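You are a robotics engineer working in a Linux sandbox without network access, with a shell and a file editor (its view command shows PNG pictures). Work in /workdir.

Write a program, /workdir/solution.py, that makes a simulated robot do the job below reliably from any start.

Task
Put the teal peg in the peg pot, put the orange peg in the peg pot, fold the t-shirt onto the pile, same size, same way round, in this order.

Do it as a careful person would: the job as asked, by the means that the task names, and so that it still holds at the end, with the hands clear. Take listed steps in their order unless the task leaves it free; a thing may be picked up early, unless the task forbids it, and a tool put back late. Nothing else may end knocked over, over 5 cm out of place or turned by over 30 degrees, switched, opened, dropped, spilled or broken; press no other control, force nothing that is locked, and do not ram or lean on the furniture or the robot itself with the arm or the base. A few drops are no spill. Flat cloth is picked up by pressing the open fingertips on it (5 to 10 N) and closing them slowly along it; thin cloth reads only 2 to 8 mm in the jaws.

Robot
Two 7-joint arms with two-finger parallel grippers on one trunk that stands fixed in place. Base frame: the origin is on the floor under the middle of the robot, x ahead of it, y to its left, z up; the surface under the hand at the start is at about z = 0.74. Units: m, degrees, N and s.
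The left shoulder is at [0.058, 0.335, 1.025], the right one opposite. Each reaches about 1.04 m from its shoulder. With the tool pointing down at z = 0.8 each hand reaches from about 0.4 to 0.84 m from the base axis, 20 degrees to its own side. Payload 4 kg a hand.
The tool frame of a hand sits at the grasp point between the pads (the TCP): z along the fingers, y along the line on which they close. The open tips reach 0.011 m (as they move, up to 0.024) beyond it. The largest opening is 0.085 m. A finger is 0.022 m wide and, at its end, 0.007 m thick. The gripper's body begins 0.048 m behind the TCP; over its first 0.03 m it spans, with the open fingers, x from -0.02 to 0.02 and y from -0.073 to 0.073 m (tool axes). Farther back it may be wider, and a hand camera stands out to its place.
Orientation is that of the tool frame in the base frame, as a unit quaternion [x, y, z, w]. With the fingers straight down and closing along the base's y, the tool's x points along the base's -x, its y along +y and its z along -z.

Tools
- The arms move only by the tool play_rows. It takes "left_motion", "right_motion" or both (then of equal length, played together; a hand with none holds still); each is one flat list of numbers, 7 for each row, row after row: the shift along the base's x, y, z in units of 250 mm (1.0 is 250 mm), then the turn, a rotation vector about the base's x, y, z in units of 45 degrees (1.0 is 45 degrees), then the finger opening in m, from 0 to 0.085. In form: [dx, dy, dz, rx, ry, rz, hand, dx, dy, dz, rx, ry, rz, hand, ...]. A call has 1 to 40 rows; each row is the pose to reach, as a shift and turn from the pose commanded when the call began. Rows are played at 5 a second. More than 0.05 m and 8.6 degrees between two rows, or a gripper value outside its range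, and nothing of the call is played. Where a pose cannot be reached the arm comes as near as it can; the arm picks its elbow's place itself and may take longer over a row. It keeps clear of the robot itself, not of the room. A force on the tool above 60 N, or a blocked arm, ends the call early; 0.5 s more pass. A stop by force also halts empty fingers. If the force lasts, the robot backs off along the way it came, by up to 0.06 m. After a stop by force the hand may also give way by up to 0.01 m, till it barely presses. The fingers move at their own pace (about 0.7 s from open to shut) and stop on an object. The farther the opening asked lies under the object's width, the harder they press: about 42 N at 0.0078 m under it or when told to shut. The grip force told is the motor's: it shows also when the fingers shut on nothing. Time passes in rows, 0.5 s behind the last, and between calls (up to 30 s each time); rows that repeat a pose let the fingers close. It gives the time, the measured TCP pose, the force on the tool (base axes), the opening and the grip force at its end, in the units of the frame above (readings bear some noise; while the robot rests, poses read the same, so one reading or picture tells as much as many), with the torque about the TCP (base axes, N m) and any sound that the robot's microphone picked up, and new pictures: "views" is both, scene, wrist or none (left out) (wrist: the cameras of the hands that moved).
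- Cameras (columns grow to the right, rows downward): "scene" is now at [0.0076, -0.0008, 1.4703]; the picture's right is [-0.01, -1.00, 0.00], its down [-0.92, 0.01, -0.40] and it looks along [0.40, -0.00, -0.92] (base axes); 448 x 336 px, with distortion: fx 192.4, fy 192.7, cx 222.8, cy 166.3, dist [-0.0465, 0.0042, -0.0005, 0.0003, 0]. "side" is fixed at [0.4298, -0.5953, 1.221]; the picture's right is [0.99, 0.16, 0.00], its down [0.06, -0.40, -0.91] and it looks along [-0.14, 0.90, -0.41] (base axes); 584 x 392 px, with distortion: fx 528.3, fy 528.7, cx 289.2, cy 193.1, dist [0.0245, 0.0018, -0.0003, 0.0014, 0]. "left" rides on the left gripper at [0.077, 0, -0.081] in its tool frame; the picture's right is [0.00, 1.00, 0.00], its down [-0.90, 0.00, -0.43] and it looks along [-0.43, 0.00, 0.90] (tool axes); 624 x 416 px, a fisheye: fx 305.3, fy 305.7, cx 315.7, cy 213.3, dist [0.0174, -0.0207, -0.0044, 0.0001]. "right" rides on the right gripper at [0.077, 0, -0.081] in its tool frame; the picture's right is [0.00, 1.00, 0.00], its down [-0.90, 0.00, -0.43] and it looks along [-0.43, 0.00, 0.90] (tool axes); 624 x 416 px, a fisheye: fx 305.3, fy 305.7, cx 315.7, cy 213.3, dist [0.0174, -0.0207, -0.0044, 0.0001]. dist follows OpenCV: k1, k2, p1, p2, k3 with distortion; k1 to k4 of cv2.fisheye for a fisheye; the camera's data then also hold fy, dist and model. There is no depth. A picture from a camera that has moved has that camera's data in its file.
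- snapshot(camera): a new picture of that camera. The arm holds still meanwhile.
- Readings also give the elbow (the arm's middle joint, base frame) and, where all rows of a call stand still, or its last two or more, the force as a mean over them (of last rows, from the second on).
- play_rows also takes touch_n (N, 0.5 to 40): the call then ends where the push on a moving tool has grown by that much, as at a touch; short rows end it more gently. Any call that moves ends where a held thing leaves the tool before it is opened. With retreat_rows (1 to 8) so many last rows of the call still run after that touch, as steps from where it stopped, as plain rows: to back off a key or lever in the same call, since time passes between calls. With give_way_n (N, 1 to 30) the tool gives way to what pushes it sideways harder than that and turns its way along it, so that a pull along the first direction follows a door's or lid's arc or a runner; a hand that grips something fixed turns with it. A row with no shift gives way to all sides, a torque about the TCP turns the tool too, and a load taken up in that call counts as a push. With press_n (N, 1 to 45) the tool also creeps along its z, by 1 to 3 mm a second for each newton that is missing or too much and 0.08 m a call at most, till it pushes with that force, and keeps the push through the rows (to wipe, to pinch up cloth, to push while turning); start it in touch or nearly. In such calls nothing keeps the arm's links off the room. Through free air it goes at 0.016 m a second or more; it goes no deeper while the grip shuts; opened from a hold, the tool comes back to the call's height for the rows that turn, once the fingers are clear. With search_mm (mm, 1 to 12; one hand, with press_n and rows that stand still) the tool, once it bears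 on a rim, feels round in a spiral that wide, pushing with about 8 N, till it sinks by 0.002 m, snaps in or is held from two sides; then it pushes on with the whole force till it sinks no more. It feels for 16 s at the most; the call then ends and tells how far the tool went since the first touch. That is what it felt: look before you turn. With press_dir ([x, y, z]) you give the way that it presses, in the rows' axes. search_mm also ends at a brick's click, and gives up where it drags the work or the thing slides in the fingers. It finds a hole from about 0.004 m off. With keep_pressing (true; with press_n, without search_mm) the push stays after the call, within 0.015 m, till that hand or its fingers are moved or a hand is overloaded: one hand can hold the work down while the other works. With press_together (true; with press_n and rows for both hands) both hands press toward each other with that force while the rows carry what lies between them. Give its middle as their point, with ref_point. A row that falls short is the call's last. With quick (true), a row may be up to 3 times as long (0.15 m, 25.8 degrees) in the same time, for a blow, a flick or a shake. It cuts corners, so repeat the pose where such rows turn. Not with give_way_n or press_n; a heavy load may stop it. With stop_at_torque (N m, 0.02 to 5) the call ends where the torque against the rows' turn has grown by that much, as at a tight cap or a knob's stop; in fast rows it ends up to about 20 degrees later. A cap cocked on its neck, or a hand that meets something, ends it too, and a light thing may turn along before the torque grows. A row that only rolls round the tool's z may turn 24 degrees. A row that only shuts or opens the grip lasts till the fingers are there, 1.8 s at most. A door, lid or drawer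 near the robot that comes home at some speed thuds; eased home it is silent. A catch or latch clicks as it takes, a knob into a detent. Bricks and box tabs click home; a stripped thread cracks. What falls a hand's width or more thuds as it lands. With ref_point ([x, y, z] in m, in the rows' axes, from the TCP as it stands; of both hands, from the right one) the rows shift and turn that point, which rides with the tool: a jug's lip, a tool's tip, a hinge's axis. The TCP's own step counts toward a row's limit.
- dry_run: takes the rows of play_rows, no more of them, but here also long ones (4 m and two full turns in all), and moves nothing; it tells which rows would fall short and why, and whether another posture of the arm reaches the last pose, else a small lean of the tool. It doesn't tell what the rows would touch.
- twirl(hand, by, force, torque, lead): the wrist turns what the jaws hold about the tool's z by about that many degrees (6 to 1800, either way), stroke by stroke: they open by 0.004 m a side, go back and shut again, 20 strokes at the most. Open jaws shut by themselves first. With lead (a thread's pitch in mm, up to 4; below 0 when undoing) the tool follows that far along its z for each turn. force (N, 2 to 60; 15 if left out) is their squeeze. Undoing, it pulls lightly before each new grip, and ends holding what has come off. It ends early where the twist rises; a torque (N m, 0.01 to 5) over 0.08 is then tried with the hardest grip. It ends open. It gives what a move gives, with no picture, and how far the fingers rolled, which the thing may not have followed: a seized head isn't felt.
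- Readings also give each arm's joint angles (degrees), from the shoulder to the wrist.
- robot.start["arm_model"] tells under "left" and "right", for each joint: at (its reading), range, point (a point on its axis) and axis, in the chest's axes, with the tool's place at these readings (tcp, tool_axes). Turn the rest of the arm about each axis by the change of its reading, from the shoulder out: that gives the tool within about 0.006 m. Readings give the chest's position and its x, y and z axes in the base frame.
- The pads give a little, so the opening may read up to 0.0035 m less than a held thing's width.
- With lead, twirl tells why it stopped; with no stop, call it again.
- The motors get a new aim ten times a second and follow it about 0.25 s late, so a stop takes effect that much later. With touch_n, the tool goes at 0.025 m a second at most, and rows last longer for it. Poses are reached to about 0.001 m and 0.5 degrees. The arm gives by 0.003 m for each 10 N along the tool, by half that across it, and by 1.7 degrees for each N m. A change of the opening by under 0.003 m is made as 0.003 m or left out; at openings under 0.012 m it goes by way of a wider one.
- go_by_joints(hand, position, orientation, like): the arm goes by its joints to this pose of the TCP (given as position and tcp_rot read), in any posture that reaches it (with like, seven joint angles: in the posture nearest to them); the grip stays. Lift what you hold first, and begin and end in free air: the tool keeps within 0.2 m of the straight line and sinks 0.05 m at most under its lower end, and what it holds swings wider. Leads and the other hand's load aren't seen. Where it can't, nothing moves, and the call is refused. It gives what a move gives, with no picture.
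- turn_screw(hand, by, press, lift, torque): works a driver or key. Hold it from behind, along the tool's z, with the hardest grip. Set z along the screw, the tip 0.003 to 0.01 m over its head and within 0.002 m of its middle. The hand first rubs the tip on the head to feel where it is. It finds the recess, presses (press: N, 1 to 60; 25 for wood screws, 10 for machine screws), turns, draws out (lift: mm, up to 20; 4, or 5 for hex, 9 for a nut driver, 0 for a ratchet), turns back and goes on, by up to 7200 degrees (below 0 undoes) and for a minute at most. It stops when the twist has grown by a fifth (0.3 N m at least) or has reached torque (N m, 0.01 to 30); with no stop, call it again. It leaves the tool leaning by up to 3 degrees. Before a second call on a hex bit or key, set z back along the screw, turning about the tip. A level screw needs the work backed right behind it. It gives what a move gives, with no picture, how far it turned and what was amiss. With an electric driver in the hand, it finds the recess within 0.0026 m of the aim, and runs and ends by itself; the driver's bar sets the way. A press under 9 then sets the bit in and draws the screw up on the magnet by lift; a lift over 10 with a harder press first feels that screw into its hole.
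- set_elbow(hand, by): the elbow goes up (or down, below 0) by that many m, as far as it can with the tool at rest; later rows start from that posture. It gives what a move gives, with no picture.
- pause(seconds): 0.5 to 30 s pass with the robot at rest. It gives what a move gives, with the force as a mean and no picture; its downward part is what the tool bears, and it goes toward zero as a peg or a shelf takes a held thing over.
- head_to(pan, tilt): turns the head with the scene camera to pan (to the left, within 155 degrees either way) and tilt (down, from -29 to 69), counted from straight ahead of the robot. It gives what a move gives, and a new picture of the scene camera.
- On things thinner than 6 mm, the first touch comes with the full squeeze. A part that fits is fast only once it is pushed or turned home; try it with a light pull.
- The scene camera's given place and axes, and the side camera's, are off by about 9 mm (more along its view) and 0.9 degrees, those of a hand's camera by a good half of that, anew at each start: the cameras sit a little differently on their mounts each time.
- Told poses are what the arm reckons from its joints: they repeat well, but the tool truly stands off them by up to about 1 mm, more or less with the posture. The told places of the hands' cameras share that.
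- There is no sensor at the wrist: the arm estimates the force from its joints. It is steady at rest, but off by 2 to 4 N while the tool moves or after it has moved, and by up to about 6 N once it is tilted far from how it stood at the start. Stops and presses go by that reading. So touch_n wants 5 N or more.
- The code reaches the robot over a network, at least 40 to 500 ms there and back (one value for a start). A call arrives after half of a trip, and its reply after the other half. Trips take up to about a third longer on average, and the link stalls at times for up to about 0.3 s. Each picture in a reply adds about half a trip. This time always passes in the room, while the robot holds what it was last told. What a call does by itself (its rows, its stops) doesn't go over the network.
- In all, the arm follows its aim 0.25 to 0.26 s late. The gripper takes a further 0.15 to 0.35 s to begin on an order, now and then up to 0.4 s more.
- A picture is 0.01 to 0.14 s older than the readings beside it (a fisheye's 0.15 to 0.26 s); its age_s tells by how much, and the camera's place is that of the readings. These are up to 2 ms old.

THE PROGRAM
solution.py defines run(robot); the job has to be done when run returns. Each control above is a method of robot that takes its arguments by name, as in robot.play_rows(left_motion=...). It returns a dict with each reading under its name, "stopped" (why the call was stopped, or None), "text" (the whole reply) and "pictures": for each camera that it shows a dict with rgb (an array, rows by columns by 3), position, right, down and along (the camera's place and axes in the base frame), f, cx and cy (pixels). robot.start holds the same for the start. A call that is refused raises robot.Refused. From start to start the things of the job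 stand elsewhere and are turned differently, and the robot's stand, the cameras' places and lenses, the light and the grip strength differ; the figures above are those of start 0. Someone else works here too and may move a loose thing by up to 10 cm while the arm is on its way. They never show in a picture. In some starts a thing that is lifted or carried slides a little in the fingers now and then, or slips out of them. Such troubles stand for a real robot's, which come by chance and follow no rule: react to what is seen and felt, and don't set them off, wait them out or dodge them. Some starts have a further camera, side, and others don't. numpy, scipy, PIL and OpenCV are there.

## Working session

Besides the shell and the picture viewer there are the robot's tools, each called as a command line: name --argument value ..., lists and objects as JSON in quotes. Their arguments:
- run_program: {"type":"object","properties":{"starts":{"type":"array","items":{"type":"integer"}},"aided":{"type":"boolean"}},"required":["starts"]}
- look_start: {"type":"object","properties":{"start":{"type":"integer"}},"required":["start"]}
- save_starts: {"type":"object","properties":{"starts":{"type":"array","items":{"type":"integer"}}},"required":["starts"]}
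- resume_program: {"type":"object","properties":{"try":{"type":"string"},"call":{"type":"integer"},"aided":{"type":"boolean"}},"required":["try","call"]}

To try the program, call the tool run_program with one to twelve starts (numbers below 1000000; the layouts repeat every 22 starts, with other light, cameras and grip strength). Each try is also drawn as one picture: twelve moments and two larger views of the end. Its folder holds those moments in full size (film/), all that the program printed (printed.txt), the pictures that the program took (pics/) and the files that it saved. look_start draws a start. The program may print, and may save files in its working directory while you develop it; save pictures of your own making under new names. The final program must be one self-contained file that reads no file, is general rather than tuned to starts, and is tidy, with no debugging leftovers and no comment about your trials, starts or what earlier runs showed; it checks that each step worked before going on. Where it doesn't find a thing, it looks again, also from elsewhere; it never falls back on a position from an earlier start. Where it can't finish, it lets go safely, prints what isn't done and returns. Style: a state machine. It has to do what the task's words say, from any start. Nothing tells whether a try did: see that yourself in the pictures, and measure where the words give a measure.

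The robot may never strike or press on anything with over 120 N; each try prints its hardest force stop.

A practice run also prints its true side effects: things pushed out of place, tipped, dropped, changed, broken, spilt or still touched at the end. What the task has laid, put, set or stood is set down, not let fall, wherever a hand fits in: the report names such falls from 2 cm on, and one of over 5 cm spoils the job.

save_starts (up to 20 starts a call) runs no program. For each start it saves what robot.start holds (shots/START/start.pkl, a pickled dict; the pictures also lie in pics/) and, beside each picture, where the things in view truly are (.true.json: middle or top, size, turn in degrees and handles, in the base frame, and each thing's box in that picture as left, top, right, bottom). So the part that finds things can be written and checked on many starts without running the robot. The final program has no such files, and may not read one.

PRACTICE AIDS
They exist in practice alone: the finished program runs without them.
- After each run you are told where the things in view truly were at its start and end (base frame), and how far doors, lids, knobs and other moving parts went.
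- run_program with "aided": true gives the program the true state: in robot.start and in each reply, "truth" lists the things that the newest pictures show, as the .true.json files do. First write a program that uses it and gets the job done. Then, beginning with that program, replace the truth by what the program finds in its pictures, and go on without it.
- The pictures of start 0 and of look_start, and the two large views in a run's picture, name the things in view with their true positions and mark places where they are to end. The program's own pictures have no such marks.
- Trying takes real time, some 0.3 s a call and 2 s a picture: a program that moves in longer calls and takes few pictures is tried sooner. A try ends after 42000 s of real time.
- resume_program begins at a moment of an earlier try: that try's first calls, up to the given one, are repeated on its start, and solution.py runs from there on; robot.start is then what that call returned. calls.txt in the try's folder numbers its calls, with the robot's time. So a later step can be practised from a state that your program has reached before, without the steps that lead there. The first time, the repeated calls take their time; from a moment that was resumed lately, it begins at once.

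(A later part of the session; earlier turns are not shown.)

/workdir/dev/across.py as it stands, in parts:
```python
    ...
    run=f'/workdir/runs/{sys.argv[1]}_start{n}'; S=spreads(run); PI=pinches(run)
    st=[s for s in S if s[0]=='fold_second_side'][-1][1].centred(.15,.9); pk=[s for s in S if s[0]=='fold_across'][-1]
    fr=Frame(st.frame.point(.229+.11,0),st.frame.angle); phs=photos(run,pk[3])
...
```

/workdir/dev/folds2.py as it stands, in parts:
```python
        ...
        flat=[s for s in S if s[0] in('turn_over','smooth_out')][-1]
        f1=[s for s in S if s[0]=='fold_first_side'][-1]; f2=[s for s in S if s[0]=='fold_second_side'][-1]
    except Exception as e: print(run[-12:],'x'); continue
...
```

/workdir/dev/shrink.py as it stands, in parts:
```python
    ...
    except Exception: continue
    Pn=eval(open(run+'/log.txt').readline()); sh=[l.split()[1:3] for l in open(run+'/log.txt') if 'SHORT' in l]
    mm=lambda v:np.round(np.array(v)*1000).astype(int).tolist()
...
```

run_program --starts '[88,91,99,100,81,84,94,90,92,96,98,89]' --aided true

```text
start 88: the program ran to its end; ended at 370 s after 131 calls; force stops 0; side effects: washing pile was pushed out of place; picture: runs/016_start88/film.png
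truly, at the start (base frame, m): teal peg middle [0.343, 0.136, 0.748], turned -1.0 degrees; peg pot top [0.522, 0.25, 0.75], turned -118.0 degrees; orange peg middle [0.369, 0.228, 0.752], turned -71.0 degrees; yellow t-shirt middle [0.351, -0.04, 0.775], its own corners (two of the hem, then the upper outer ends) [[0.305, -0.037, 0.743], [0.344, -0.051, 0.741], [0.383, -0.119, 0.741], [0.351, 0.065, 0.741]], the middle of its top edge [0.406, -0.036, 0.746], 21% lying open; peg pot middle [0.522, 0.25, 0.766], turned -118.0 degrees; peg mat middle [0.465, 0.281, 0.743], turned -118.0 degrees
truly, at the end (base frame, m): teal peg middle [0.534, 0.266, 0.758], turned -31.0 degrees; peg pot top [0.522, 0.25, 0.75], turned -118.0 degrees; orange peg middle [0.515, 0.234, 0.758], turned -29.0 degrees; yellow t-shirt middle [0.301, -0.498, 0.804], its own corners (two of the hem, then the upper outer ends) [[0.355, -0.45, 0.8], [0.379, -0.493, 0.8], [0.301, -0.446, 0.805], [0.335, -0.539, 0.808]], the middle of its top edge [0.393, -0.458, 0.792], 25% lying open; folded blue t-shirt middle [0.313, -0.492, 0.78], turned -70.0 degrees; folded green t-shirt middle [0.333, -0.478, 0.759], turned -72.0 degrees; peg mat middle [0.465, 0.281, 0.743], turned -118.0 degrees; clothes board middle [0.38, -0.461, 0.744], turned -71.0 degrees; peg pot middle [0.522, 0.25, 0.766], turned -118.0 degrees
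ady[state]), self.spread_by_cuffs)
  File "solution.py", line 1320, in <genexpr>
    return next((state for state in states if ready[state]), self.spread_by_cuffs)
                                              ~~~~~^^^^^^^
KeyError: <bound method finish of <<run_path>.Job object at 0x7f4726fcea50>>

start 91: the program ran to its end; ended at 325 s after 117 calls; force stops 0; side effects: none; picture: runs/016_start91/film.png
truly, at the start (base frame, m): teal peg middle [0.359, 0.001, 0.754], turned 110.0 degrees; peg pot top [0.52, 0.089, 0.75], turned -85.0 degrees; orange peg middle [0.418, 0.08, 0.754], turned -91.0 degrees; yellow t-shirt middle [0.365, -0.263, 0.775], its own corners (two of the hem, then the upper outer ends) [[0.319, -0.264, 0.743], [0.359, -0.275, 0.741], [0.404, -0.339, 0.741], [0.355, -0.159, 0.741]], the middle of its top edge [0.419, -0.254, 0.746], 20% lying open; peg pot middle [0.52, 0.089, 0.766], turned -85.0 degrees; peg mat middle [0.455, 0.083, 0.743], turned -85.0 degrees; folded blue t-shirt middle [0.35, -0.618, 0.78], turned -89.0 degrees; folded green t-shirt middle [0.36, -0.614, 0.759], turned -92.0 degrees; clothes board middle [0.355, -0.613, 0.744], turned -90.0 degrees
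truly, at the end (base frame, m): teal peg middle [0.527, 0.108, 0.758], turned -171.0 degrees; peg pot top [0.526, 0.087, 0.75], turned -84.0 degrees; orange peg middle [0.53, 0.065, 0.758], turned 6.0 degrees; yellow t-shirt middle [0.332, -0.599, 0.803], its own corners (two of the hem, then the upper outer ends) [[0.409, -0.608, 0.798], [0.4, -0.633, 0.803], [0.354, -0.554, 0.8], [0.362, -0.64, 0.806]], the middle of its top edge [0.449, -0.594, 0.792], 28% lying open; folded blue t-shirt middle [0.35, -0.619, 0.78], turned -89.0 degrees; folded green t-shirt middle [0.36, -0.615, 0.759], turned -92.0 degrees; clothes board middle [0.355, -0.614, 0.744], turned -90.0 degrees

start 99: the program ran to its end; ended at 341 s after 119 calls; force stops 0; side effects: none; picture: runs/016_start99/film.png
truly, at the start (base frame, m): teal peg middle [0.318, -0.009, 0.748], turned 2.0 degrees; peg pot top [0.572, 0.084, 0.75], turned -110.0 degrees; orange peg middle [0.447, 0.032, 0.752], turned -118.0 degrees; yellow t-shirt middle [0.503, -0.225, 0.775], its own corners (two of the hem, then the upper outer ends) [[0.458, -0.238, 0.743], [0.5, -0.238, 0.741], [0.559, -0.289, 0.741], [0.467, -0.127, 0.741]], the middle of its top edge [0.553, -0.203, 0.746], 21% lying open; peg mat middle [0.511, 0.106, 0.743], turned -110.0 degrees; peg pot middle [0.572, 0.084, 0.766], turned -110.0 degrees
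truly, at the end (base frame, m): teal peg middle [0.581, 0.101, 0.758], turned -20.0 degrees; peg pot top [0.572, 0.084, 0.75], turned -110.0 degrees; orange peg middle [0.568, 0.065, 0.758], turned 163.0 degrees; yellow t-shirt middle [0.502, -0.656, 0.806], its own corners (two of the hem, then the upper outer ends) [[0.59, -0.66, 0.799], [0.561, -0.711, 0.806], [0.522, -0.632, 0.806], [0.493, -0.711, 0.807]], the middle of its top edge [0.599, -0.697, 0.792], 23% lying open; folded blue t-shirt middle [0.516, -0.669, 0.78], turned -114.0 degrees; folded green t-shirt middle [0.526, -0.664, 0.759], turned -117.0 degrees; clothes board middle [0.523, -0.667, 0.744], turned -116.0 degrees

start 100: the program ran to its end; ended at 323 s after 117 calls; force stops 0; side effects: none; picture: runs/016_start100/film.png
truly, at the start (base frame, m): teal peg middle [0.521, 0.165, 0.751], turned 37.0 degrees; peg pot top [0.741, 0.161, 0.75], turned -107.0 degrees; orange peg middle [0.608, 0.12, 0.753], turned 81.0 degrees; yellow t-shirt middle [0.653, -0.033, 0.775], its own corners (two of the hem, then the upper outer ends) [[0.607, -0.036, 0.743], [0.648, -0.045, 0.741], [0.695, -0.108, 0.741], [0.639, 0.07, 0.741]], the middle of its top edge [0.707, -0.022, 0.746], 21% lying open; peg mat middle [0.679, 0.18, 0.743], turned -107.0 degrees; peg pot middle [0.741, 0.161, 0.766], turned -107.0 degrees
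truly, at the end (base frame, m): teal peg middle [0.749, 0.18, 0.758], turned -17.0 degrees; peg pot top [0.741, 0.161, 0.75], turned -107.0 degrees; orange peg middle [0.738, 0.142, 0.758], turned -17.0 degrees; yellow t-shirt middle [0.781, -0.512, 0.804], its own corners (two of the hem, then the upper outer ends) [[0.859, -0.5, 0.803], [0.855, -0.512, 0.8], [0.803, -0.554, 0.804], [0.732, -0.457, 0.8]], the middle of its top edge [0.891, -0.473, 0.792], 27% lying open

start 81: the program ran to its end; ended at 346 s after 120 calls; force stops 0; side effects: none; picture: runs/016_start81/film.png
truly, at the start (base frame, m): teal peg middle [0.536, -0.003, 0.752], turned 127.0 degrees; peg pot top [0.654, 0.086, 0.75], turned -100.0 degrees; orange peg middle [0.557, 0.093, 0.754], turned -91.0 degrees; yellow t-shirt middle [0.609, -0.232, 0.775], its own corners (two of the hem, then the upper outer ends) [[0.566, -0.248, 0.743], [0.607, -0.245, 0.741], [0.67, -0.292, 0.741], [0.566, -0.137, 0.741]], the middle of its top edge [0.658, -0.206, 0.746], 21% lying open; peg mat middle [0.594, 0.096, 0.743], turned -85.0 degrees; peg pot middle [0.654, 0.086, 0.766], turned -100.0 degrees; folded blue t-shirt middle [0.623, -0.58, 0.78], turned -62.0 degrees; folded green t-shirt middle [0.629, -0.576, 0.759], turned -64.0 degrees; clothes board middle [0.625, -0.574, 0.744], turned -63.0 degrees
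truly, at the end (base frame, m): teal peg middle [0.659, 0.105, 0.758], turned 169.0 degrees; peg pot top [0.654, 0.086, 0.75], turned -100.0 degrees; orange peg middle [0.649, 0.066, 0.758], turned 167.0 degrees; yellow t-shirt middle [0.608, -0.581, 0.805], its own corners (two of the hem, then the upper outer ends) [[0.668, -0.515, 0.809], [0.696, -0.548, 0.808], [0.598, -0.525, 0.799], [0.627, -0.598, 0.804]], the middle of its top edge [0.7, -0.53, 0.792], 24% lying open; folded blue t-shirt middle [0.624, -0.58, 0.78], turned -62.0 degrees; folded green t-shirt middle [0.63, -0.575, 0.759], turned -64.0 degrees; clothes board middle [0.625, -0.574, 0.744], turned -63.0 degrees

start 84: the program ran to its end; ended at 305 s after 116 calls; force stops 0; side effects: none; picture: runs/016_start84/film.png
truly, at the start (base frame, m): teal peg middle [0.412, 0.047, 0.751], turned 37.0 degrees; peg pot top [0.308, 0.103, 0.748], turned 166.0 degrees; orange peg middle [0.474, 0.105, 0.754], turned -25.0 degrees; yellow t-shirt middle [0.477, -0.161, 0.775], its own corners (two of the hem, then the upper outer ends) [[0.431, -0.165, 0.743], [0.472, -0.173, 0.741], [0.52, -0.235, 0.741], [0.462, -0.058, 0.741]], the middle of its top edge [0.531, -0.149, 0.746], 21% lying open; peg mat middle [0.473, 0.132, 0.743], turned -106.0 degrees; peg pot middle [0.307, 0.103, 0.764], turned 166.0 degrees
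truly, at the end (base frame, m): teal peg middle [0.285, 0.103, 0.755], turned -104.0 degrees; peg pot top [0.308, 0.104, 0.748], turned 165.0 degrees; orange peg middle [0.323, 0.094, 0.758], turned -104.0 degrees; yellow t-shirt middle [0.408, -0.565, 0.805], its own corners (two of the hem, then the upper outer ends) [[0.508, -0.569, 0.795], [0.503, -0.606, 0.796], [0.403, -0.519, 0.806], [0.415, -0.601, 0.806]], the middle of its top edge [0.515, -0.582, 0.798], 23% lying open; folded blue t-shirt middle [0.421, -0.557, 0.78], turned -101.0 degrees; folded green t-shirt middle [0.43, -0.559, 0.759], turned -104.0 degrees; clothes board middle [0.427, -0.554, 0.744], turned -103.0 degrees

start 94: the program ran to its end; ended at 342 s after 109 calls; force stops 0; side effects: none; picture: runs/016_start94/film.png
truly, at the start (base frame, m): teal peg middle [0.403, 0.175, 0.754], turned 16.0 degrees; peg pot top [0.51, 0.222, 0.75], turned -96.0 degrees; orange peg middle [0.261, 0.206, 0.748], turned 77.0 degrees; yellow t-shirt middle [0.442, -0.054, 0.775], its own corners (two of the hem, then the upper outer ends) [[0.398, -0.04, 0.743], [0.433, -0.063, 0.741], [0.454, -0.138, 0.741], [0.466, 0.048, 0.741]], the middle of its top edge [0.497, -0.062, 0.746], 21% lying open; peg pot middle [0.51, 0.222, 0.766], turned -96.0 degrees; peg mat middle [0.445, 0.228, 0.743], turned -96.0 degrees
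truly, at the end (base frame, m): teal peg middle [0.514, 0.241, 0.758], turned -6.0 degrees; peg pot top [0.51, 0.222, 0.75], turned -96.0 degrees; orange peg middle [0.511, 0.205, 0.758], turned -10.0 degrees; yellow t-shirt middle [0.499, -0.492, 0.806], its own corners (two of the hem, then the upper outer ends) [[0.574, -0.493, 0.803], [0.559, -0.526, 0.8], [0.511, -0.487, 0.803], [0.484, -0.525, 0.804]], the middle of its top edge [0.611, -0.507, 0.792], 25% lying open; folded blue t-shirt middle [0.507, -0.496, 0.78], turned -111.0 degrees; folded green t-shirt middle [0.517, -0.493, 0.759], turned -114.0 degrees; clothes board middle [0.514, -0.494, 0.744], turned -112.0 degrees; peg mat middle [0.445, 0.228, 0.743], turned -96.0 degrees

start 90: the program ran to its end; ended at 294 s after 108 calls; force stops 0; side effects: none; picture: runs/016_start90/film.png
truly, at the start (base frame, m): teal peg middle [0.346, 0.082, 0.748], turned 167.0 degrees; peg pot top [0.616, 0.165, 0.75], turned -85.0 degrees; orange peg middle [0.478, 0.106, 0.754], turned -52.0 degrees; yellow t-shirt middle [0.473, -0.146, 0.775], its own corners (two of the hem, then the upper outer ends) [[0.426, -0.145, 0.743], [0.466, -0.157, 0.741], [0.507, -0.224, 0.741], [0.468, -0.042, 0.741]], the middle of its top edge [0.527, -0.14, 0.746], 20% lying open; peg mat middle [0.552, 0.159, 0.743], turned -85.0 degrees; peg pot middle [0.616, 0.165, 0.766], turned -85.0 degrees
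truly, at the end (base frame, m): teal peg middle [0.618, 0.184, 0.758], turned -173.0 degrees; peg pot top [0.617, 0.165, 0.75], turned -85.0 degrees; orange peg middle [0.62, 0.145, 0.758], turned 5.0 degrees; yellow t-shirt middle [0.495, -0.568, 0.805], its own corners (two of the hem, then the upper outer ends) [[0.57, -0.598, 0.807], [0.561, -0.617, 0.805], [0.479, -0.563, 0.797], [0.514, -0.601, 0.818]], the middle of its top edge [0.597, -0.6, 0.792], 26% lying open; folded blue t-shirt middle [0.499, -0.565, 0.78], turned -111.0 degrees; folded green t-shirt middle [0.508, -0.562, 0.759], turned -113.0 degrees; clothes board middle [0.505, -0.563, 0.744], turned -112.0 degrees

start 92: the program ran to its end; ended at 329 s after 107 calls; force stops 0; side effects: none; picture: runs/016_start92/film.png
truly, at the start (base frame, m): teal peg middle [0.415, 0.171, 0.753], turned 37.0 degrees; peg pot top [0.614, 0.183, 0.75], turned -89.0 degrees; orange peg middle [0.512, 0.181, 0.754], turned -95.0 degrees; yellow t-shirt middle [0.531, -0.216, 0.775], its own corners (two of the hem, then the upper outer ends) [[0.485, -0.207, 0.743], [0.522, -0.226, 0.741], [0.552, -0.299, 0.741], [0.543, -0.112, 0.741]], the middle of its top edge [0.586, -0.219, 0.746], 20% lying open; peg mat middle [0.549, 0.182, 0.743], turned -89.0 degrees; peg pot middle [0.614, 0.183, 0.766], turned -89.0 degrees
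truly, at the end (base frame, m): teal peg middle [0.615, 0.205, 0.758], turned 0.0 degrees; peg pot top [0.614, 0.183, 0.75], turned -89.0 degrees; orange peg middle [0.615, 0.163, 0.758], turned -179.0 degrees; yellow t-shirt middle [0.492, -0.56, 0.806], its own corners (two of the hem, then the upper outer ends) [[0.568, -0.503, 0.798], [0.579, -0.544, 0.806], [0.467, -0.539, 0.799], [0.468, -0.532, 0.81]], the middle of its top edge [0.6, -0.524, 0.792], 24% lying open; folded blue t-shirt middle [0.5, -0.55, 0.78], turned -72.0 degrees; folded green t-shirt middle [0.509, -0.54, 0.759], turned -74.0 degrees; clothes board middle [0.503, -0.544, 0.744], turned -73.0 degrees

start 96: the program ran to its end; ended at 309 s after 109 calls; force stops 0; side effects: none; picture: runs/016_start96/film.png
truly, at the start (base frame, m): teal peg middle [0.381, 0.177, 0.754], turned -6.0 degrees; peg pot top [0.544, 0.236, 0.75], turned -80.0 degrees; orange peg middle [0.443, 0.219, 0.754], turned -86.0 degrees; yellow t-shirt middle [0.416, -0.095, 0.775], its own corners (two of the hem, then the upper outer ends) [[0.372, -0.106, 0.743], [0.413, -0.108, 0.741], [0.471, -0.16, 0.741], [0.383, 0.004, 0.741]], the middle of its top edge [0.467, -0.074, 0.746], 21% lying open; peg pot middle [0.544, 0.236, 0.766], turned -80.0 degrees; peg mat middle [0.48, 0.225, 0.743], turned -80.0 degrees
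truly, at the end (base frame, m): teal peg middle [0.549, 0.254, 0.758], turned 11.0 degrees; peg pot top [0.55, 0.236, 0.75], turned -79.0 degrees; orange peg middle [0.552, 0.213, 0.758], turned -171.0 degrees; yellow t-shirt middle [0.546, -0.517, 0.807], its own corners (two of the hem, then the upper outer ends) [[0.626, -0.524, 0.803], [0.609, -0.547, 0.799], [0.59, -0.479, 0.809], [0.546, -0.544, 0.805]], the middle of its top edge [0.65, -0.527, 0.792], 25% lying open; folded blue t-shirt middle [0.552, -0.519, 0.78], turned -104.0 degrees; folded green t-shirt middle [0.561, -0.519, 0.759], turned -107.0 degrees; clothes board middle [0.558, -0.516, 0.744], turned -106.0 degrees

start 98: the program ran to its end; ended at 322 s after 115 calls; force stops 0; side effects: none; picture: runs/016_start98/film.png
truly, at the start (base frame, m): teal peg middle [0.47, 0.166, 0.748], turned -97.0 degrees; peg pot top [0.722, 0.18, 0.75], turned -93.0 degrees; orange peg middle [0.6, 0.158, 0.754], turned -3.0 degrees; yellow t-shirt middle [0.631, -0.176, 0.775], its own corners (two of the hem, then the upper outer ends) [[0.589, -0.194, 0.743], [0.63, -0.189, 0.741], [0.695, -0.233, 0.741], [0.584, -0.083, 0.741]], the middle of its top edge [0.679, -0.148, 0.746], 21% lying open; peg mat middle [0.658, 0.184, 0.743], turned -93.0 degrees; peg pot middle [0.722, 0.18, 0.766], turned -93.0 degrees; folded blue t-shirt middle [0.592, -0.532, 0.78], turned -63.0 degrees; folded green t-shirt middle [0.599, -0.528, 0.759], turned -66.0 degrees; clothes board middle [0.595, -0.526, 0.744], turned -64.0 degrees
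truly, at the end (base frame, m): teal peg middle [0.727, 0.199, 0.758], turned 179.0 degrees; peg pot top [0.723, 0.18, 0.75], turned -93.0 degrees; orange peg middle [0.724, 0.16, 0.758], turned -2.0 degrees; yellow t-shirt middle [0.582, -0.545, 0.807], its own corners (two of the hem, then the upper outer ends) [[0.635, -0.492, 0.802], [0.67, -0.537, 0.795], [0.573, -0.529, 0.799], [0.599, -0.565, 0.814]], the middle of its top edge [0.686, -0.509, 0.792], 24% lying open; folded blue t-shirt middle [0.592, -0.532, 0.78], turned -63.0 degrees; folded green t-shirt middle [0.599, -0.528, 0.759], turned -66.0 degrees; clothes board middle [0.595, -0.526, 0.744], turned -64.0 degrees

start 89: the program ran to its end; ended at 343 s after 116 calls; force stops 0; side effects: none; picture: runs/016_start89/film.png
truly, at the start (base frame, m): teal peg middle [0.398, 0.088, 0.753], turned -152.0 degrees; peg pot top [0.575, 0.172, 0.75], turned -68.0 degrees; orange peg middle [0.375, 0.255, 0.748], turned 132.0 degrees; yellow t-shirt middle [0.469, -0.026, 0.775], its own corners (two of the hem, then the upper outer ends) [[0.425, -0.04, 0.743], [0.466, -0.039, 0.741], [0.527, -0.088, 0.741], [0.429, 0.069, 0.747]], the middle of its top edge [0.519, -0.002, 0.747], 21% lying open; peg pot middle [0.575, 0.172, 0.766], turned -68.0 degrees; peg mat middle [0.515, 0.148, 0.743], turned -68.0 degrees
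truly, at the end (base frame, m): teal peg middle [0.57, 0.191, 0.758], turned -159.0 degrees; peg pot top [0.575, 0.172, 0.75], turned -68.0 degrees; orange peg middle [0.581, 0.151, 0.758], turned -158.0 degrees; yellow t-shirt middle [0.534, -0.475, 0.806], its own corners (two of the hem, then the upper outer ends) [[0.615, -0.463, 0.807], [0.613, -0.486, 0.804], [0.533, -0.441, 0.804], [0.544, -0.488, 0.808]], the middle of its top edge [0.642, -0.474, 0.792], 24% lying open; folded blue t-shirt middle [0.551, -0.474, 0.78], turned -91.0 degrees; folded green t-shirt middle [0.561, -0.472, 0.759], turned -93.0 degrees; clothes board middle [0.556, -0.47, 0.744], turned -92.0 degrees
```

```bash
cd /workdir; sed -i 's/fold_first_side/fold_left_side/g; s/fold_second_side/fold_right_side/g; s/inspect/straighten/g' dev/final.py dev/looks.py dev/across.py dev/folds2.py dev/shrink.py dev/hmap.py dev/sides.py; sed -i "s/l.split()\[1:3\]/l.split()[1:4]/" dev/shrink.py; for n in 88 91 99 100 81 84 94 90 92 96 98 89; do echo -n "$n: "; grep -E '^==|SHORT|SHIFT|STACKED' runs/016_start$n/log.txt | tail -n +5 | cut -c1-60 | tr '\n' ' ' | sed 's/  */ /g; s/== //g'; echo; done; awk '/== stack/{f=1} f' runs/016_start88/log.txt | cut -c1-230 | head -60; python dev/final.py 016 "[88,91,99,100,81,84,94,90,92,96,98,89]" 6
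```

```text
88: turn_over smooth_out fold_left_side fold_right_side fold_across stack SHORT 0.0 30 left straighten STACKED True SHIFT [0.0187, 0.007] RECOVER [' c = CNT[0] + 1; ok = _pinch(self, grips, *a log(' SHIFT', np.round(by, 4).tolist()); return _shif 
91: turn_over smooth_out fold_left_side fold_right_side fold_across stack SHORT 0.0 30 left straighten STACKED True SHIFT [-0.0004, 0.02] finish 
99: spread_by_cuffs turn_over smooth_out fold_left_side fold_right_side fold_across stack SHORT 0.036 30 left straighten STACKED True finish 
100: turn_over smooth_out fold_left_side fold_right_side fold_across stack SHORT 0.048 30 left straighten SHIFT [-0.0032, 0.0234] straighten STACKED True finish 
81: turn_over smooth_out fold_left_side fold_right_side fold_across stack SHORT 0.016 20 left straighten STACKED True SHIFT [-0.0174, -0.0098] finish 
84: turn_over smooth_out fold_left_side fold_right_side fold_across stack SHORT 0.0 20 left straighten STACKED True SHIFT [-0.004, -0.0196] finish 
94: turn_over smooth_out fold_left_side fold_right_side fold_across stack SHORT 0.0 20 left straighten STACKED True finish 
90: turn_over smooth_out fold_left_side fold_right_side fold_across stack SHORT 0.0 0 left straighten STACKED True finish 
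92: turn_over smooth_out fold_left_side fold_right_side fold_across stack SHORT 0.0 0 left straighten STACKED True finish 
96: turn_over smooth_out fold_left_side fold_right_side fold_across stack SHORT 0.0 0 left straighten STACKED True finish 
98: spread_by_cuffs turn_over smooth_out fold_left_side fold_right_side fold_across stack SHORT 0.0 0 left straighten STACKED True finish 
89: spread_by_cuffs turn_over smooth_out fold_left_side fold_right_side fold_across stack SHORT 0.0 20 left straighten STACKED True finish 
== stack
96 [+4274] stack rest<make_way_for play_rows n14 t278.9  | l [0.349, 0.52, 1.06] F[1.1, 1.4, -0.3] w0.0851 j[-85, 13, -63, 97, 12, 78, -12]
97 [+4282] stack unwind<rest go_by_joints n0 t282.7  | l [0.35, 0.52, 1.059] F[-0.1, -1.4, -1.0] w0.0851 j[-33, 6, 0, 98, 0, 76, 1] | r [0.64, -0.183, 1.018] F[2.3, 0.6, 0.6] w0.0832 j[19, 42, 13, 49, -8, 89, -103]
98 [+4290] stack look<close_in play_rows n11 t285.9  | r [0.364, -0.464, 1.065] F[0.9, 0.4, 0.3] w0.0832 j[-34, 4, -11, 99, 1, 77, 0]
      TRUE own [[0.749, -0.043, 0.751], [0.755, -0.096, 0.752], [0.695, -0.021, 0.754], [0.693, -0.12, 0.759]] neck [0.79, -0.064, 0.742] open 0.27 top 0.779 corners [[0.569, 0.015, 0.753], [0.581, -0.16, 0.754], [0.787, -0.135, 0
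    search pile {'origin': [0.3769, -0.467], 'angle': 20.6} 0.217 0.179
99 [+4304] stack pinch<pinch play_rows n16 t291.0  | l [0.623, 0.013, 0.796] F[1.4, 1.1, 1.4] w0.0493 j[23, 54, -9, 71, 3, 47, -62] | r [0.725, -0.148, 0.796] F[1.1, 0.6, 1.9] w0.0493 j[5, 71, -24, 34, 12, 78, 16]
100 [+4326] stack pinch<pinch play_rows n2 t292.2  | l [0.623, 0.012, 0.766] F[1.1, 1.4, 3.1] w0.0493 j[23, 56, -9, 71, 3, 44, -62] | r [0.725, -0.147, 0.766] F[2.1, -0.2, 2.2] w0.0496 j[5, 72, -23, 36, 12, 75, 17]
101 [+4456] stack pinch<pinch play_rows n8 t294.6  | l [0.636, -0.005, 0.768] F[0.1, 3.5, 10.8] w0.0067 j[16, 55, -15, 81, 1, 26, -56] | r [0.717, -0.132, 0.768] F[2.1, -2.4, 10.7] w0.0064 j[2, 78, -28, 26, 6, 84, 21]
    PINCH {'tag': 'stack', 'call': 99, 'hands': {'left': ([0.6251, 0.0089, 0.7415], 212.7, 0.05, 0.0067), 'right': ([0.7231, -0.1437, 0.7418], 212.7, 0.05, 0.0064)}}
    SHORT 0.0 30 left
102 [+4706] stack carry<carry play_rows n21 t299.7  | l [0.306, -0.42, 0.931] F[1.3, -0.6, -1.3] w0.0059 j[90, 56, 27, 51, 0, 48, -131] | r [0.43, -0.521, 0.932] F[1.6, -0.2, -0.3] w0.0064 j[-48, 52, -37, 67, 14, 102, 64]
     ! taken
      TRUE own [[0.419, -0.426, 0.853], [0.439, -0.465, 0.883], [0.367, -0.425, 0.875], [0.396, -0.512, 0.901]] neck [0.46, -0.441, 0.856] open 0.22 top 0.933 corners [[0.271, -0.423, 0.908], [0.311, -0.588, 0.873], [0.481, -0.498
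104 [+4844] stack carry<carry play_rows n7 t303.3  | l [0.306, -0.419, 0.822] F[2.1, -0.5, -1.2] w0.0059 j[85, 62, 12, 57, 21, 37, -147] | r [0.43, -0.521, 0.822] F[0.8, -0.7, 0.5] w0.0064 j[-48, 60, -35, 72, 18, 89, 64]
     ! taken
      TRUE own [[0.419, -0.426, 0.801], [0.438, -0.463, 0.799], [0.364, -0.423, 0.805], [0.395, -0.512, 0.803]] neck [0.465, -0.43, 0.792] open 0.23 top 0.826 corners [[0.266, -0.431, 0.803], [0.309, -0.588, 0.8], [0.482, -0.497, 
106 [+4916] stack release<carry_over play_rows n5 t305.5  | l [0.302, -0.416, 0.83] F[1.8, 0.4, -1.2] w0.03 j[86, 60, 12, 59, 21, 37, -147] | r [0.453, -0.54, 0.83] F[0.2, -0.2, 0.5] w0.0305 j[-46, 62, -34, 64, 18, 95, 65]
     ! left hand out of reach, approached as far as the arm can: row 2 (row 2: the arm would meet the other arm; short by 0.024 m and 0.0 degrees)
== straighten
107 [+5034] straighten rest<make_way_for play_rows n24 t311.3  | l [0.35, 0.521, 1.06] F[1.8, 0.6, -1.1] w0.0829 j[16, 7, 56, 99, -5, 77, 8]
108 [+5098] straighten unwind<rest go_by_joints n0 t314.7  | l [0.35, 0.52, 1.06] F[1.6, 0.3, -0.5] w0.0829 j[-28, 5, 7, 98, -1, 76, 2] | r [0.453, -0.54, 0.83] F[0.9, 0.5, -0.1] w0.0305 j[-46, 62, -34, 64, 18, 95, 65]
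109 [+5122] straighten look<on_pile play_rows n16 t318.7  | r [0.367, -0.463, 1.084] F[1.3, 0.0, -0.2] w0.0851 j[-48, 4, -26, 96, 2, 80, -2]
      TRUE own [[0.42, -0.425, 0.801], [0.441, -0.466, 0.803], [0.364, -0.422, 0.805], [0.397, -0.515, 0.808]] neck [0.465, -0.43, 0.792] open 0.25 top 0.831 corners [[0.258, -0.423, 0.802], [0.309, -0.589, 0.799], [0.486, -0.501,
    STACKED True
    SHIFT [0.0187, 0.007]
110 [+5129] nudge pinch<pinch play_rows n9 t321.8  | r [0.455, -0.438, 0.849] F[1.2, -0.5, -0.5] w0.0501 j[-23, 35, -17, 101, 18, 55, -73]
111 [+5142] nudge pinch<pinch play_rows n2 t323.1  | r [0.455, -0.438, 0.818] F[1.7, 0.4, 0.2] w0.0501 j[-23, 38, -17, 103, 20, 51, -75]
112 [+5188] nudge pinch<pinch play_rows n8 t325.5  | r [0.436, -0.445, 0.814] F[2.0, 0.0, 3.2] w0.0011 j[-17, 43, -14, 96, 21, 64, -77]
113 [+5218] nudge pinch<pinch play_rows n4 t327.1  | r [0.451, -0.44, 0.834] F[2.0, -0.1, -0.1] w0.0552 j[-23, 36, -16, 103, 18, 53, -73]
114 [+5227] nudge pinch<pinch play_rows n2 t328.4  | r [0.45, -0.44, 0.818] F[1.2, 0.6, 1.0] w0.0552 j[-22, 38, -16, 103, 19, 51, -74]
115 [+5271] nudge pinch<pinch play_rows n8 t330.8  | r [0.429, -0.448, 0.812] F[2.0, 0.5, 1.3] w0.0 j[-18, 43, -14, 97, 22, 63, -77]
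116 [+5300] nudge pinch<pinch play_rows n4 t332.4  | r [0.445, -0.442, 0.833] F[2.3, -0.9, -0.6] w0.0605 j[-23, 36, -16, 104, 19, 52, -73]
117 [+5309] nudge pinch<pinch play_rows n2 t333.6  | r [0.446, -0.442, 0.818] F[2.6, 0.2, 0.9] w0.0605 j[-23, 37, -16, 104, 19, 50, -74]
118 [+5349] nudge pinch<pinch play_rows n9 t336.2  | r [0.422, -0.451, 0.812] F[2.4, -0.3, 0.4] w0.0 j[-18, 42, -12, 99, 21, 62, -76]
119 [+5370] nudge pinch<pinch play_rows n4 t337.9  | r [0.441, -0.444, 0.833] F[1.2, -0.9, -0.8] w0.0647 j[-24, 35, -17, 104, 19, 52, -73]
120 [+5379] nudge let_go<pinch play_rows n1 t339.4  | r [0.441, -0.444, 0.833] F[1.1, -0.8, -0.8] w0.03 j[-24, 35, -17, 104, 19, 52, -73]
121 [+5382] nudge let_go<pinch play_rows n3 t341.0  | r [0.441, -0.444, 0.934] F[2.2, 0.0, -1.2] w0.03 j[-25, 26, -18, 97, 14, 68, -68]
== RECOVER ['    c = CNT[0] + 1; ok = _pinch(self, grips, *a, **k)', '                         ~~~~~~^^^^^^^^^^^^^^^^^^^^^^', '  File "solution.py", line 1003, in pinch', '    raise Slipped']
122 [+5392] nudge look<spread play_rows n15 t344.9  | l [0.668, 0.063, 1.016] F[1.6, 0.8, -1.0] w0.0829 j[23, 52, -1, 31, 1, 93, -110] | r [0.672, -0.184, 1.017] F[2.2, -0.8, -0.5] w0.0851 j[9, 50, -15, 36, 11, 95, -111]
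      TRUE own [[0.355, -0.45, 0.8], [0.379, -0.493, 0.8], [0.301, -0.446, 0.805], [0.335, -0.539, 0.808]] neck [0.393, -0.458, 0.792] open 0.25 top 0.83 corners [[0.193, -0.447, 0.802], [0.245, -0.613, 0.8], [0.427, -0.524, 0.804
123 [+5404] nudge rest<make_way_for play_rows n14 t349.5  | l [0.35, 0.52, 1.059] F[1.6, 0.3, -0.7] w0.0829 j[-31, 6, 2, 98, 0, 76, 1]
124 [+5416] nudge look<close_in play_rows n17 t353.7  | r [0.656, -0.077, 1.016] F[1.1, 0.0, -0.2] w0.0851 j[15, 53, -32, 33, 26, 96, -8]
      TRUE own [[0.355, -0.45, 0.8], [0.379, -0.493, 0.8], [0.301, -0.446, 0.805], [0.335, -0.539, 0.808]] neck [0.393, -0.458, 0.792] open 0.25 top 0.83 corners [[0.193, -0.447, 0.802], [0.245, -0.613, 0.8], [0.427, -0.524, 0.804
125 [+5425] nudge look<close_in play_rows n6 t356.2  | r [0.621, -0.092, 1.151] F[1.5, -0.2, 0.6] w0.0851 j[13, 40, -33, 34, 23, 100, -8]
      TRUE own [[0.355, -0.45, 0.8], [0.379, -0.493, 0.8], [0.301, -0.446, 0.805], [0.335, -0.539, 0.808]] neck [0.393, -0.458, 0.792] open 0.25 top 0.83 corners [[0.193, -0.447, 0.802], [0.245, -0.613, 0.8], [0.427, -0.524, 0.804
126 [+5435] nudge rest<overview play_rows n13 t359.9  | l [0.35, 0.52, 1.059] F[-0.2, 1.6, -0.2] w0.0829 j[-31, 6, 2, 98, 0, 76, 1] | r [0.35, -0.521, 1.06] F[1.3, -1.6, -0.5] w0.0851 j[-46, 6, -14, 97, 1, 77, -1]
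127 [+5440] nudge head_photo<overview head_to n0 t361.2  | l [0.35, 0.52, 1.059] F[-0.1, 1.5, -0.3] w0.0829 j[-31, 6, 2, 98, 0, 76, 1] | r [0.351, -0.52, 1.06] F[1.7, -0.4, -0.8] w0.0851 j[-46, 6, -14, 98, 2, 76, -2]
      TRUE own [[0.355, -0.45, 0.8], [0.379, -0.493, 0.8], [0.301, -0.446, 0.805], [0.335, -0.539, 0.808]] neck [0.393, -0.458, 0.792] open 0.25 top 0.83 corners [[0.193, -0.447, 0.802], [0.245, -0.613, 0.8], [0.427, -0.524, 0.804
128 [+5447] nudge look<close_in play_rows n4 t363.0  | r [0.334, -0.541, 1.018] F[1.4, 0.0, -0.2] w0.0851 j[-48, 8, -12, 104, 2, 69, -2]
      TRUE own [[0.355, -0.45, 0.8], [0.379, -0.493, 0.8], [0.301, -0.446, 0.805], [0.335, -0.539, 0.808]] neck [0.393, -0.458, 0.792] open 0.25 top 0.83 corners [[0.193, -0.447, 0.802], [0.245, -0.613, 0.8], [0.427, -0.524, 0.804
129 [+5455] nudge look<close_in play_rows n6 t365.2  | r [0.353, -0.556, 1.155] F[1.9, -0.3, 0.1] w0.0851 j[-50, 8, -15, 78, 2, 94, -2]
      TRUE own [[0.355, -0.45, 0.8], [0.379, -0.493, 0.8], [0.301, -0.446, 0.805], [0.335, -0.539, 0.808]] neck [0.393, -0.458, 0.792] open 0.25 top 0.83 corners [[0.193, -0.447, 0.802], [0.245, -0.613, 0.8], [0.427, -0.524, 0.804
130 [+5461] nudge look<close_in play_rows n6 t367.4  | r [0.281, -0.473, 1.017] F[1.9, -0.9, -0.3] w0.0851 j[-49, -4, -15, 115, -1, 68, 2]
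      TRUE own [[0.355, -0.45, 0.8], [0.379, -0.493, 0.8], [0.301, -0.446, 0.805], [0.335, -0.539, 0.808]] neck [0.393, -0.458, 0.792] open 0.25 top 0.83 corners [[0.193, -0.447, 0.802], [0.245, -0.613, 0.8], [0.427, -0.524, 0.804
131 [+5468] nudge look<close_in play_rows n6 t369.6  | r [0.301, -0.486, 1.156] F[1.8, -0.8, 0.3] w0.0851 j[-48, -3, -14, 90, -1, 94, 2]
      TRUE own [[0.355, -0.45, 0.8], [0.379, -0.493, 0.8], [0.301, -0.446, 0.805], [0.335, -0.539, 0.808]] neck [0.393, -0.458, 0.792] open 0.25 top 0.83 corners [[0.193, -0.447, 0.802], [0.245, -0.613, 0.8], [0.427, -0.524, 0.804
    spread {'origin': [0.1905, -0.0372], 'angle': -3.2} len 0.277 area 0.0461
Traceback (most recent call last):
  File "solution.py", line 1295, in run
```

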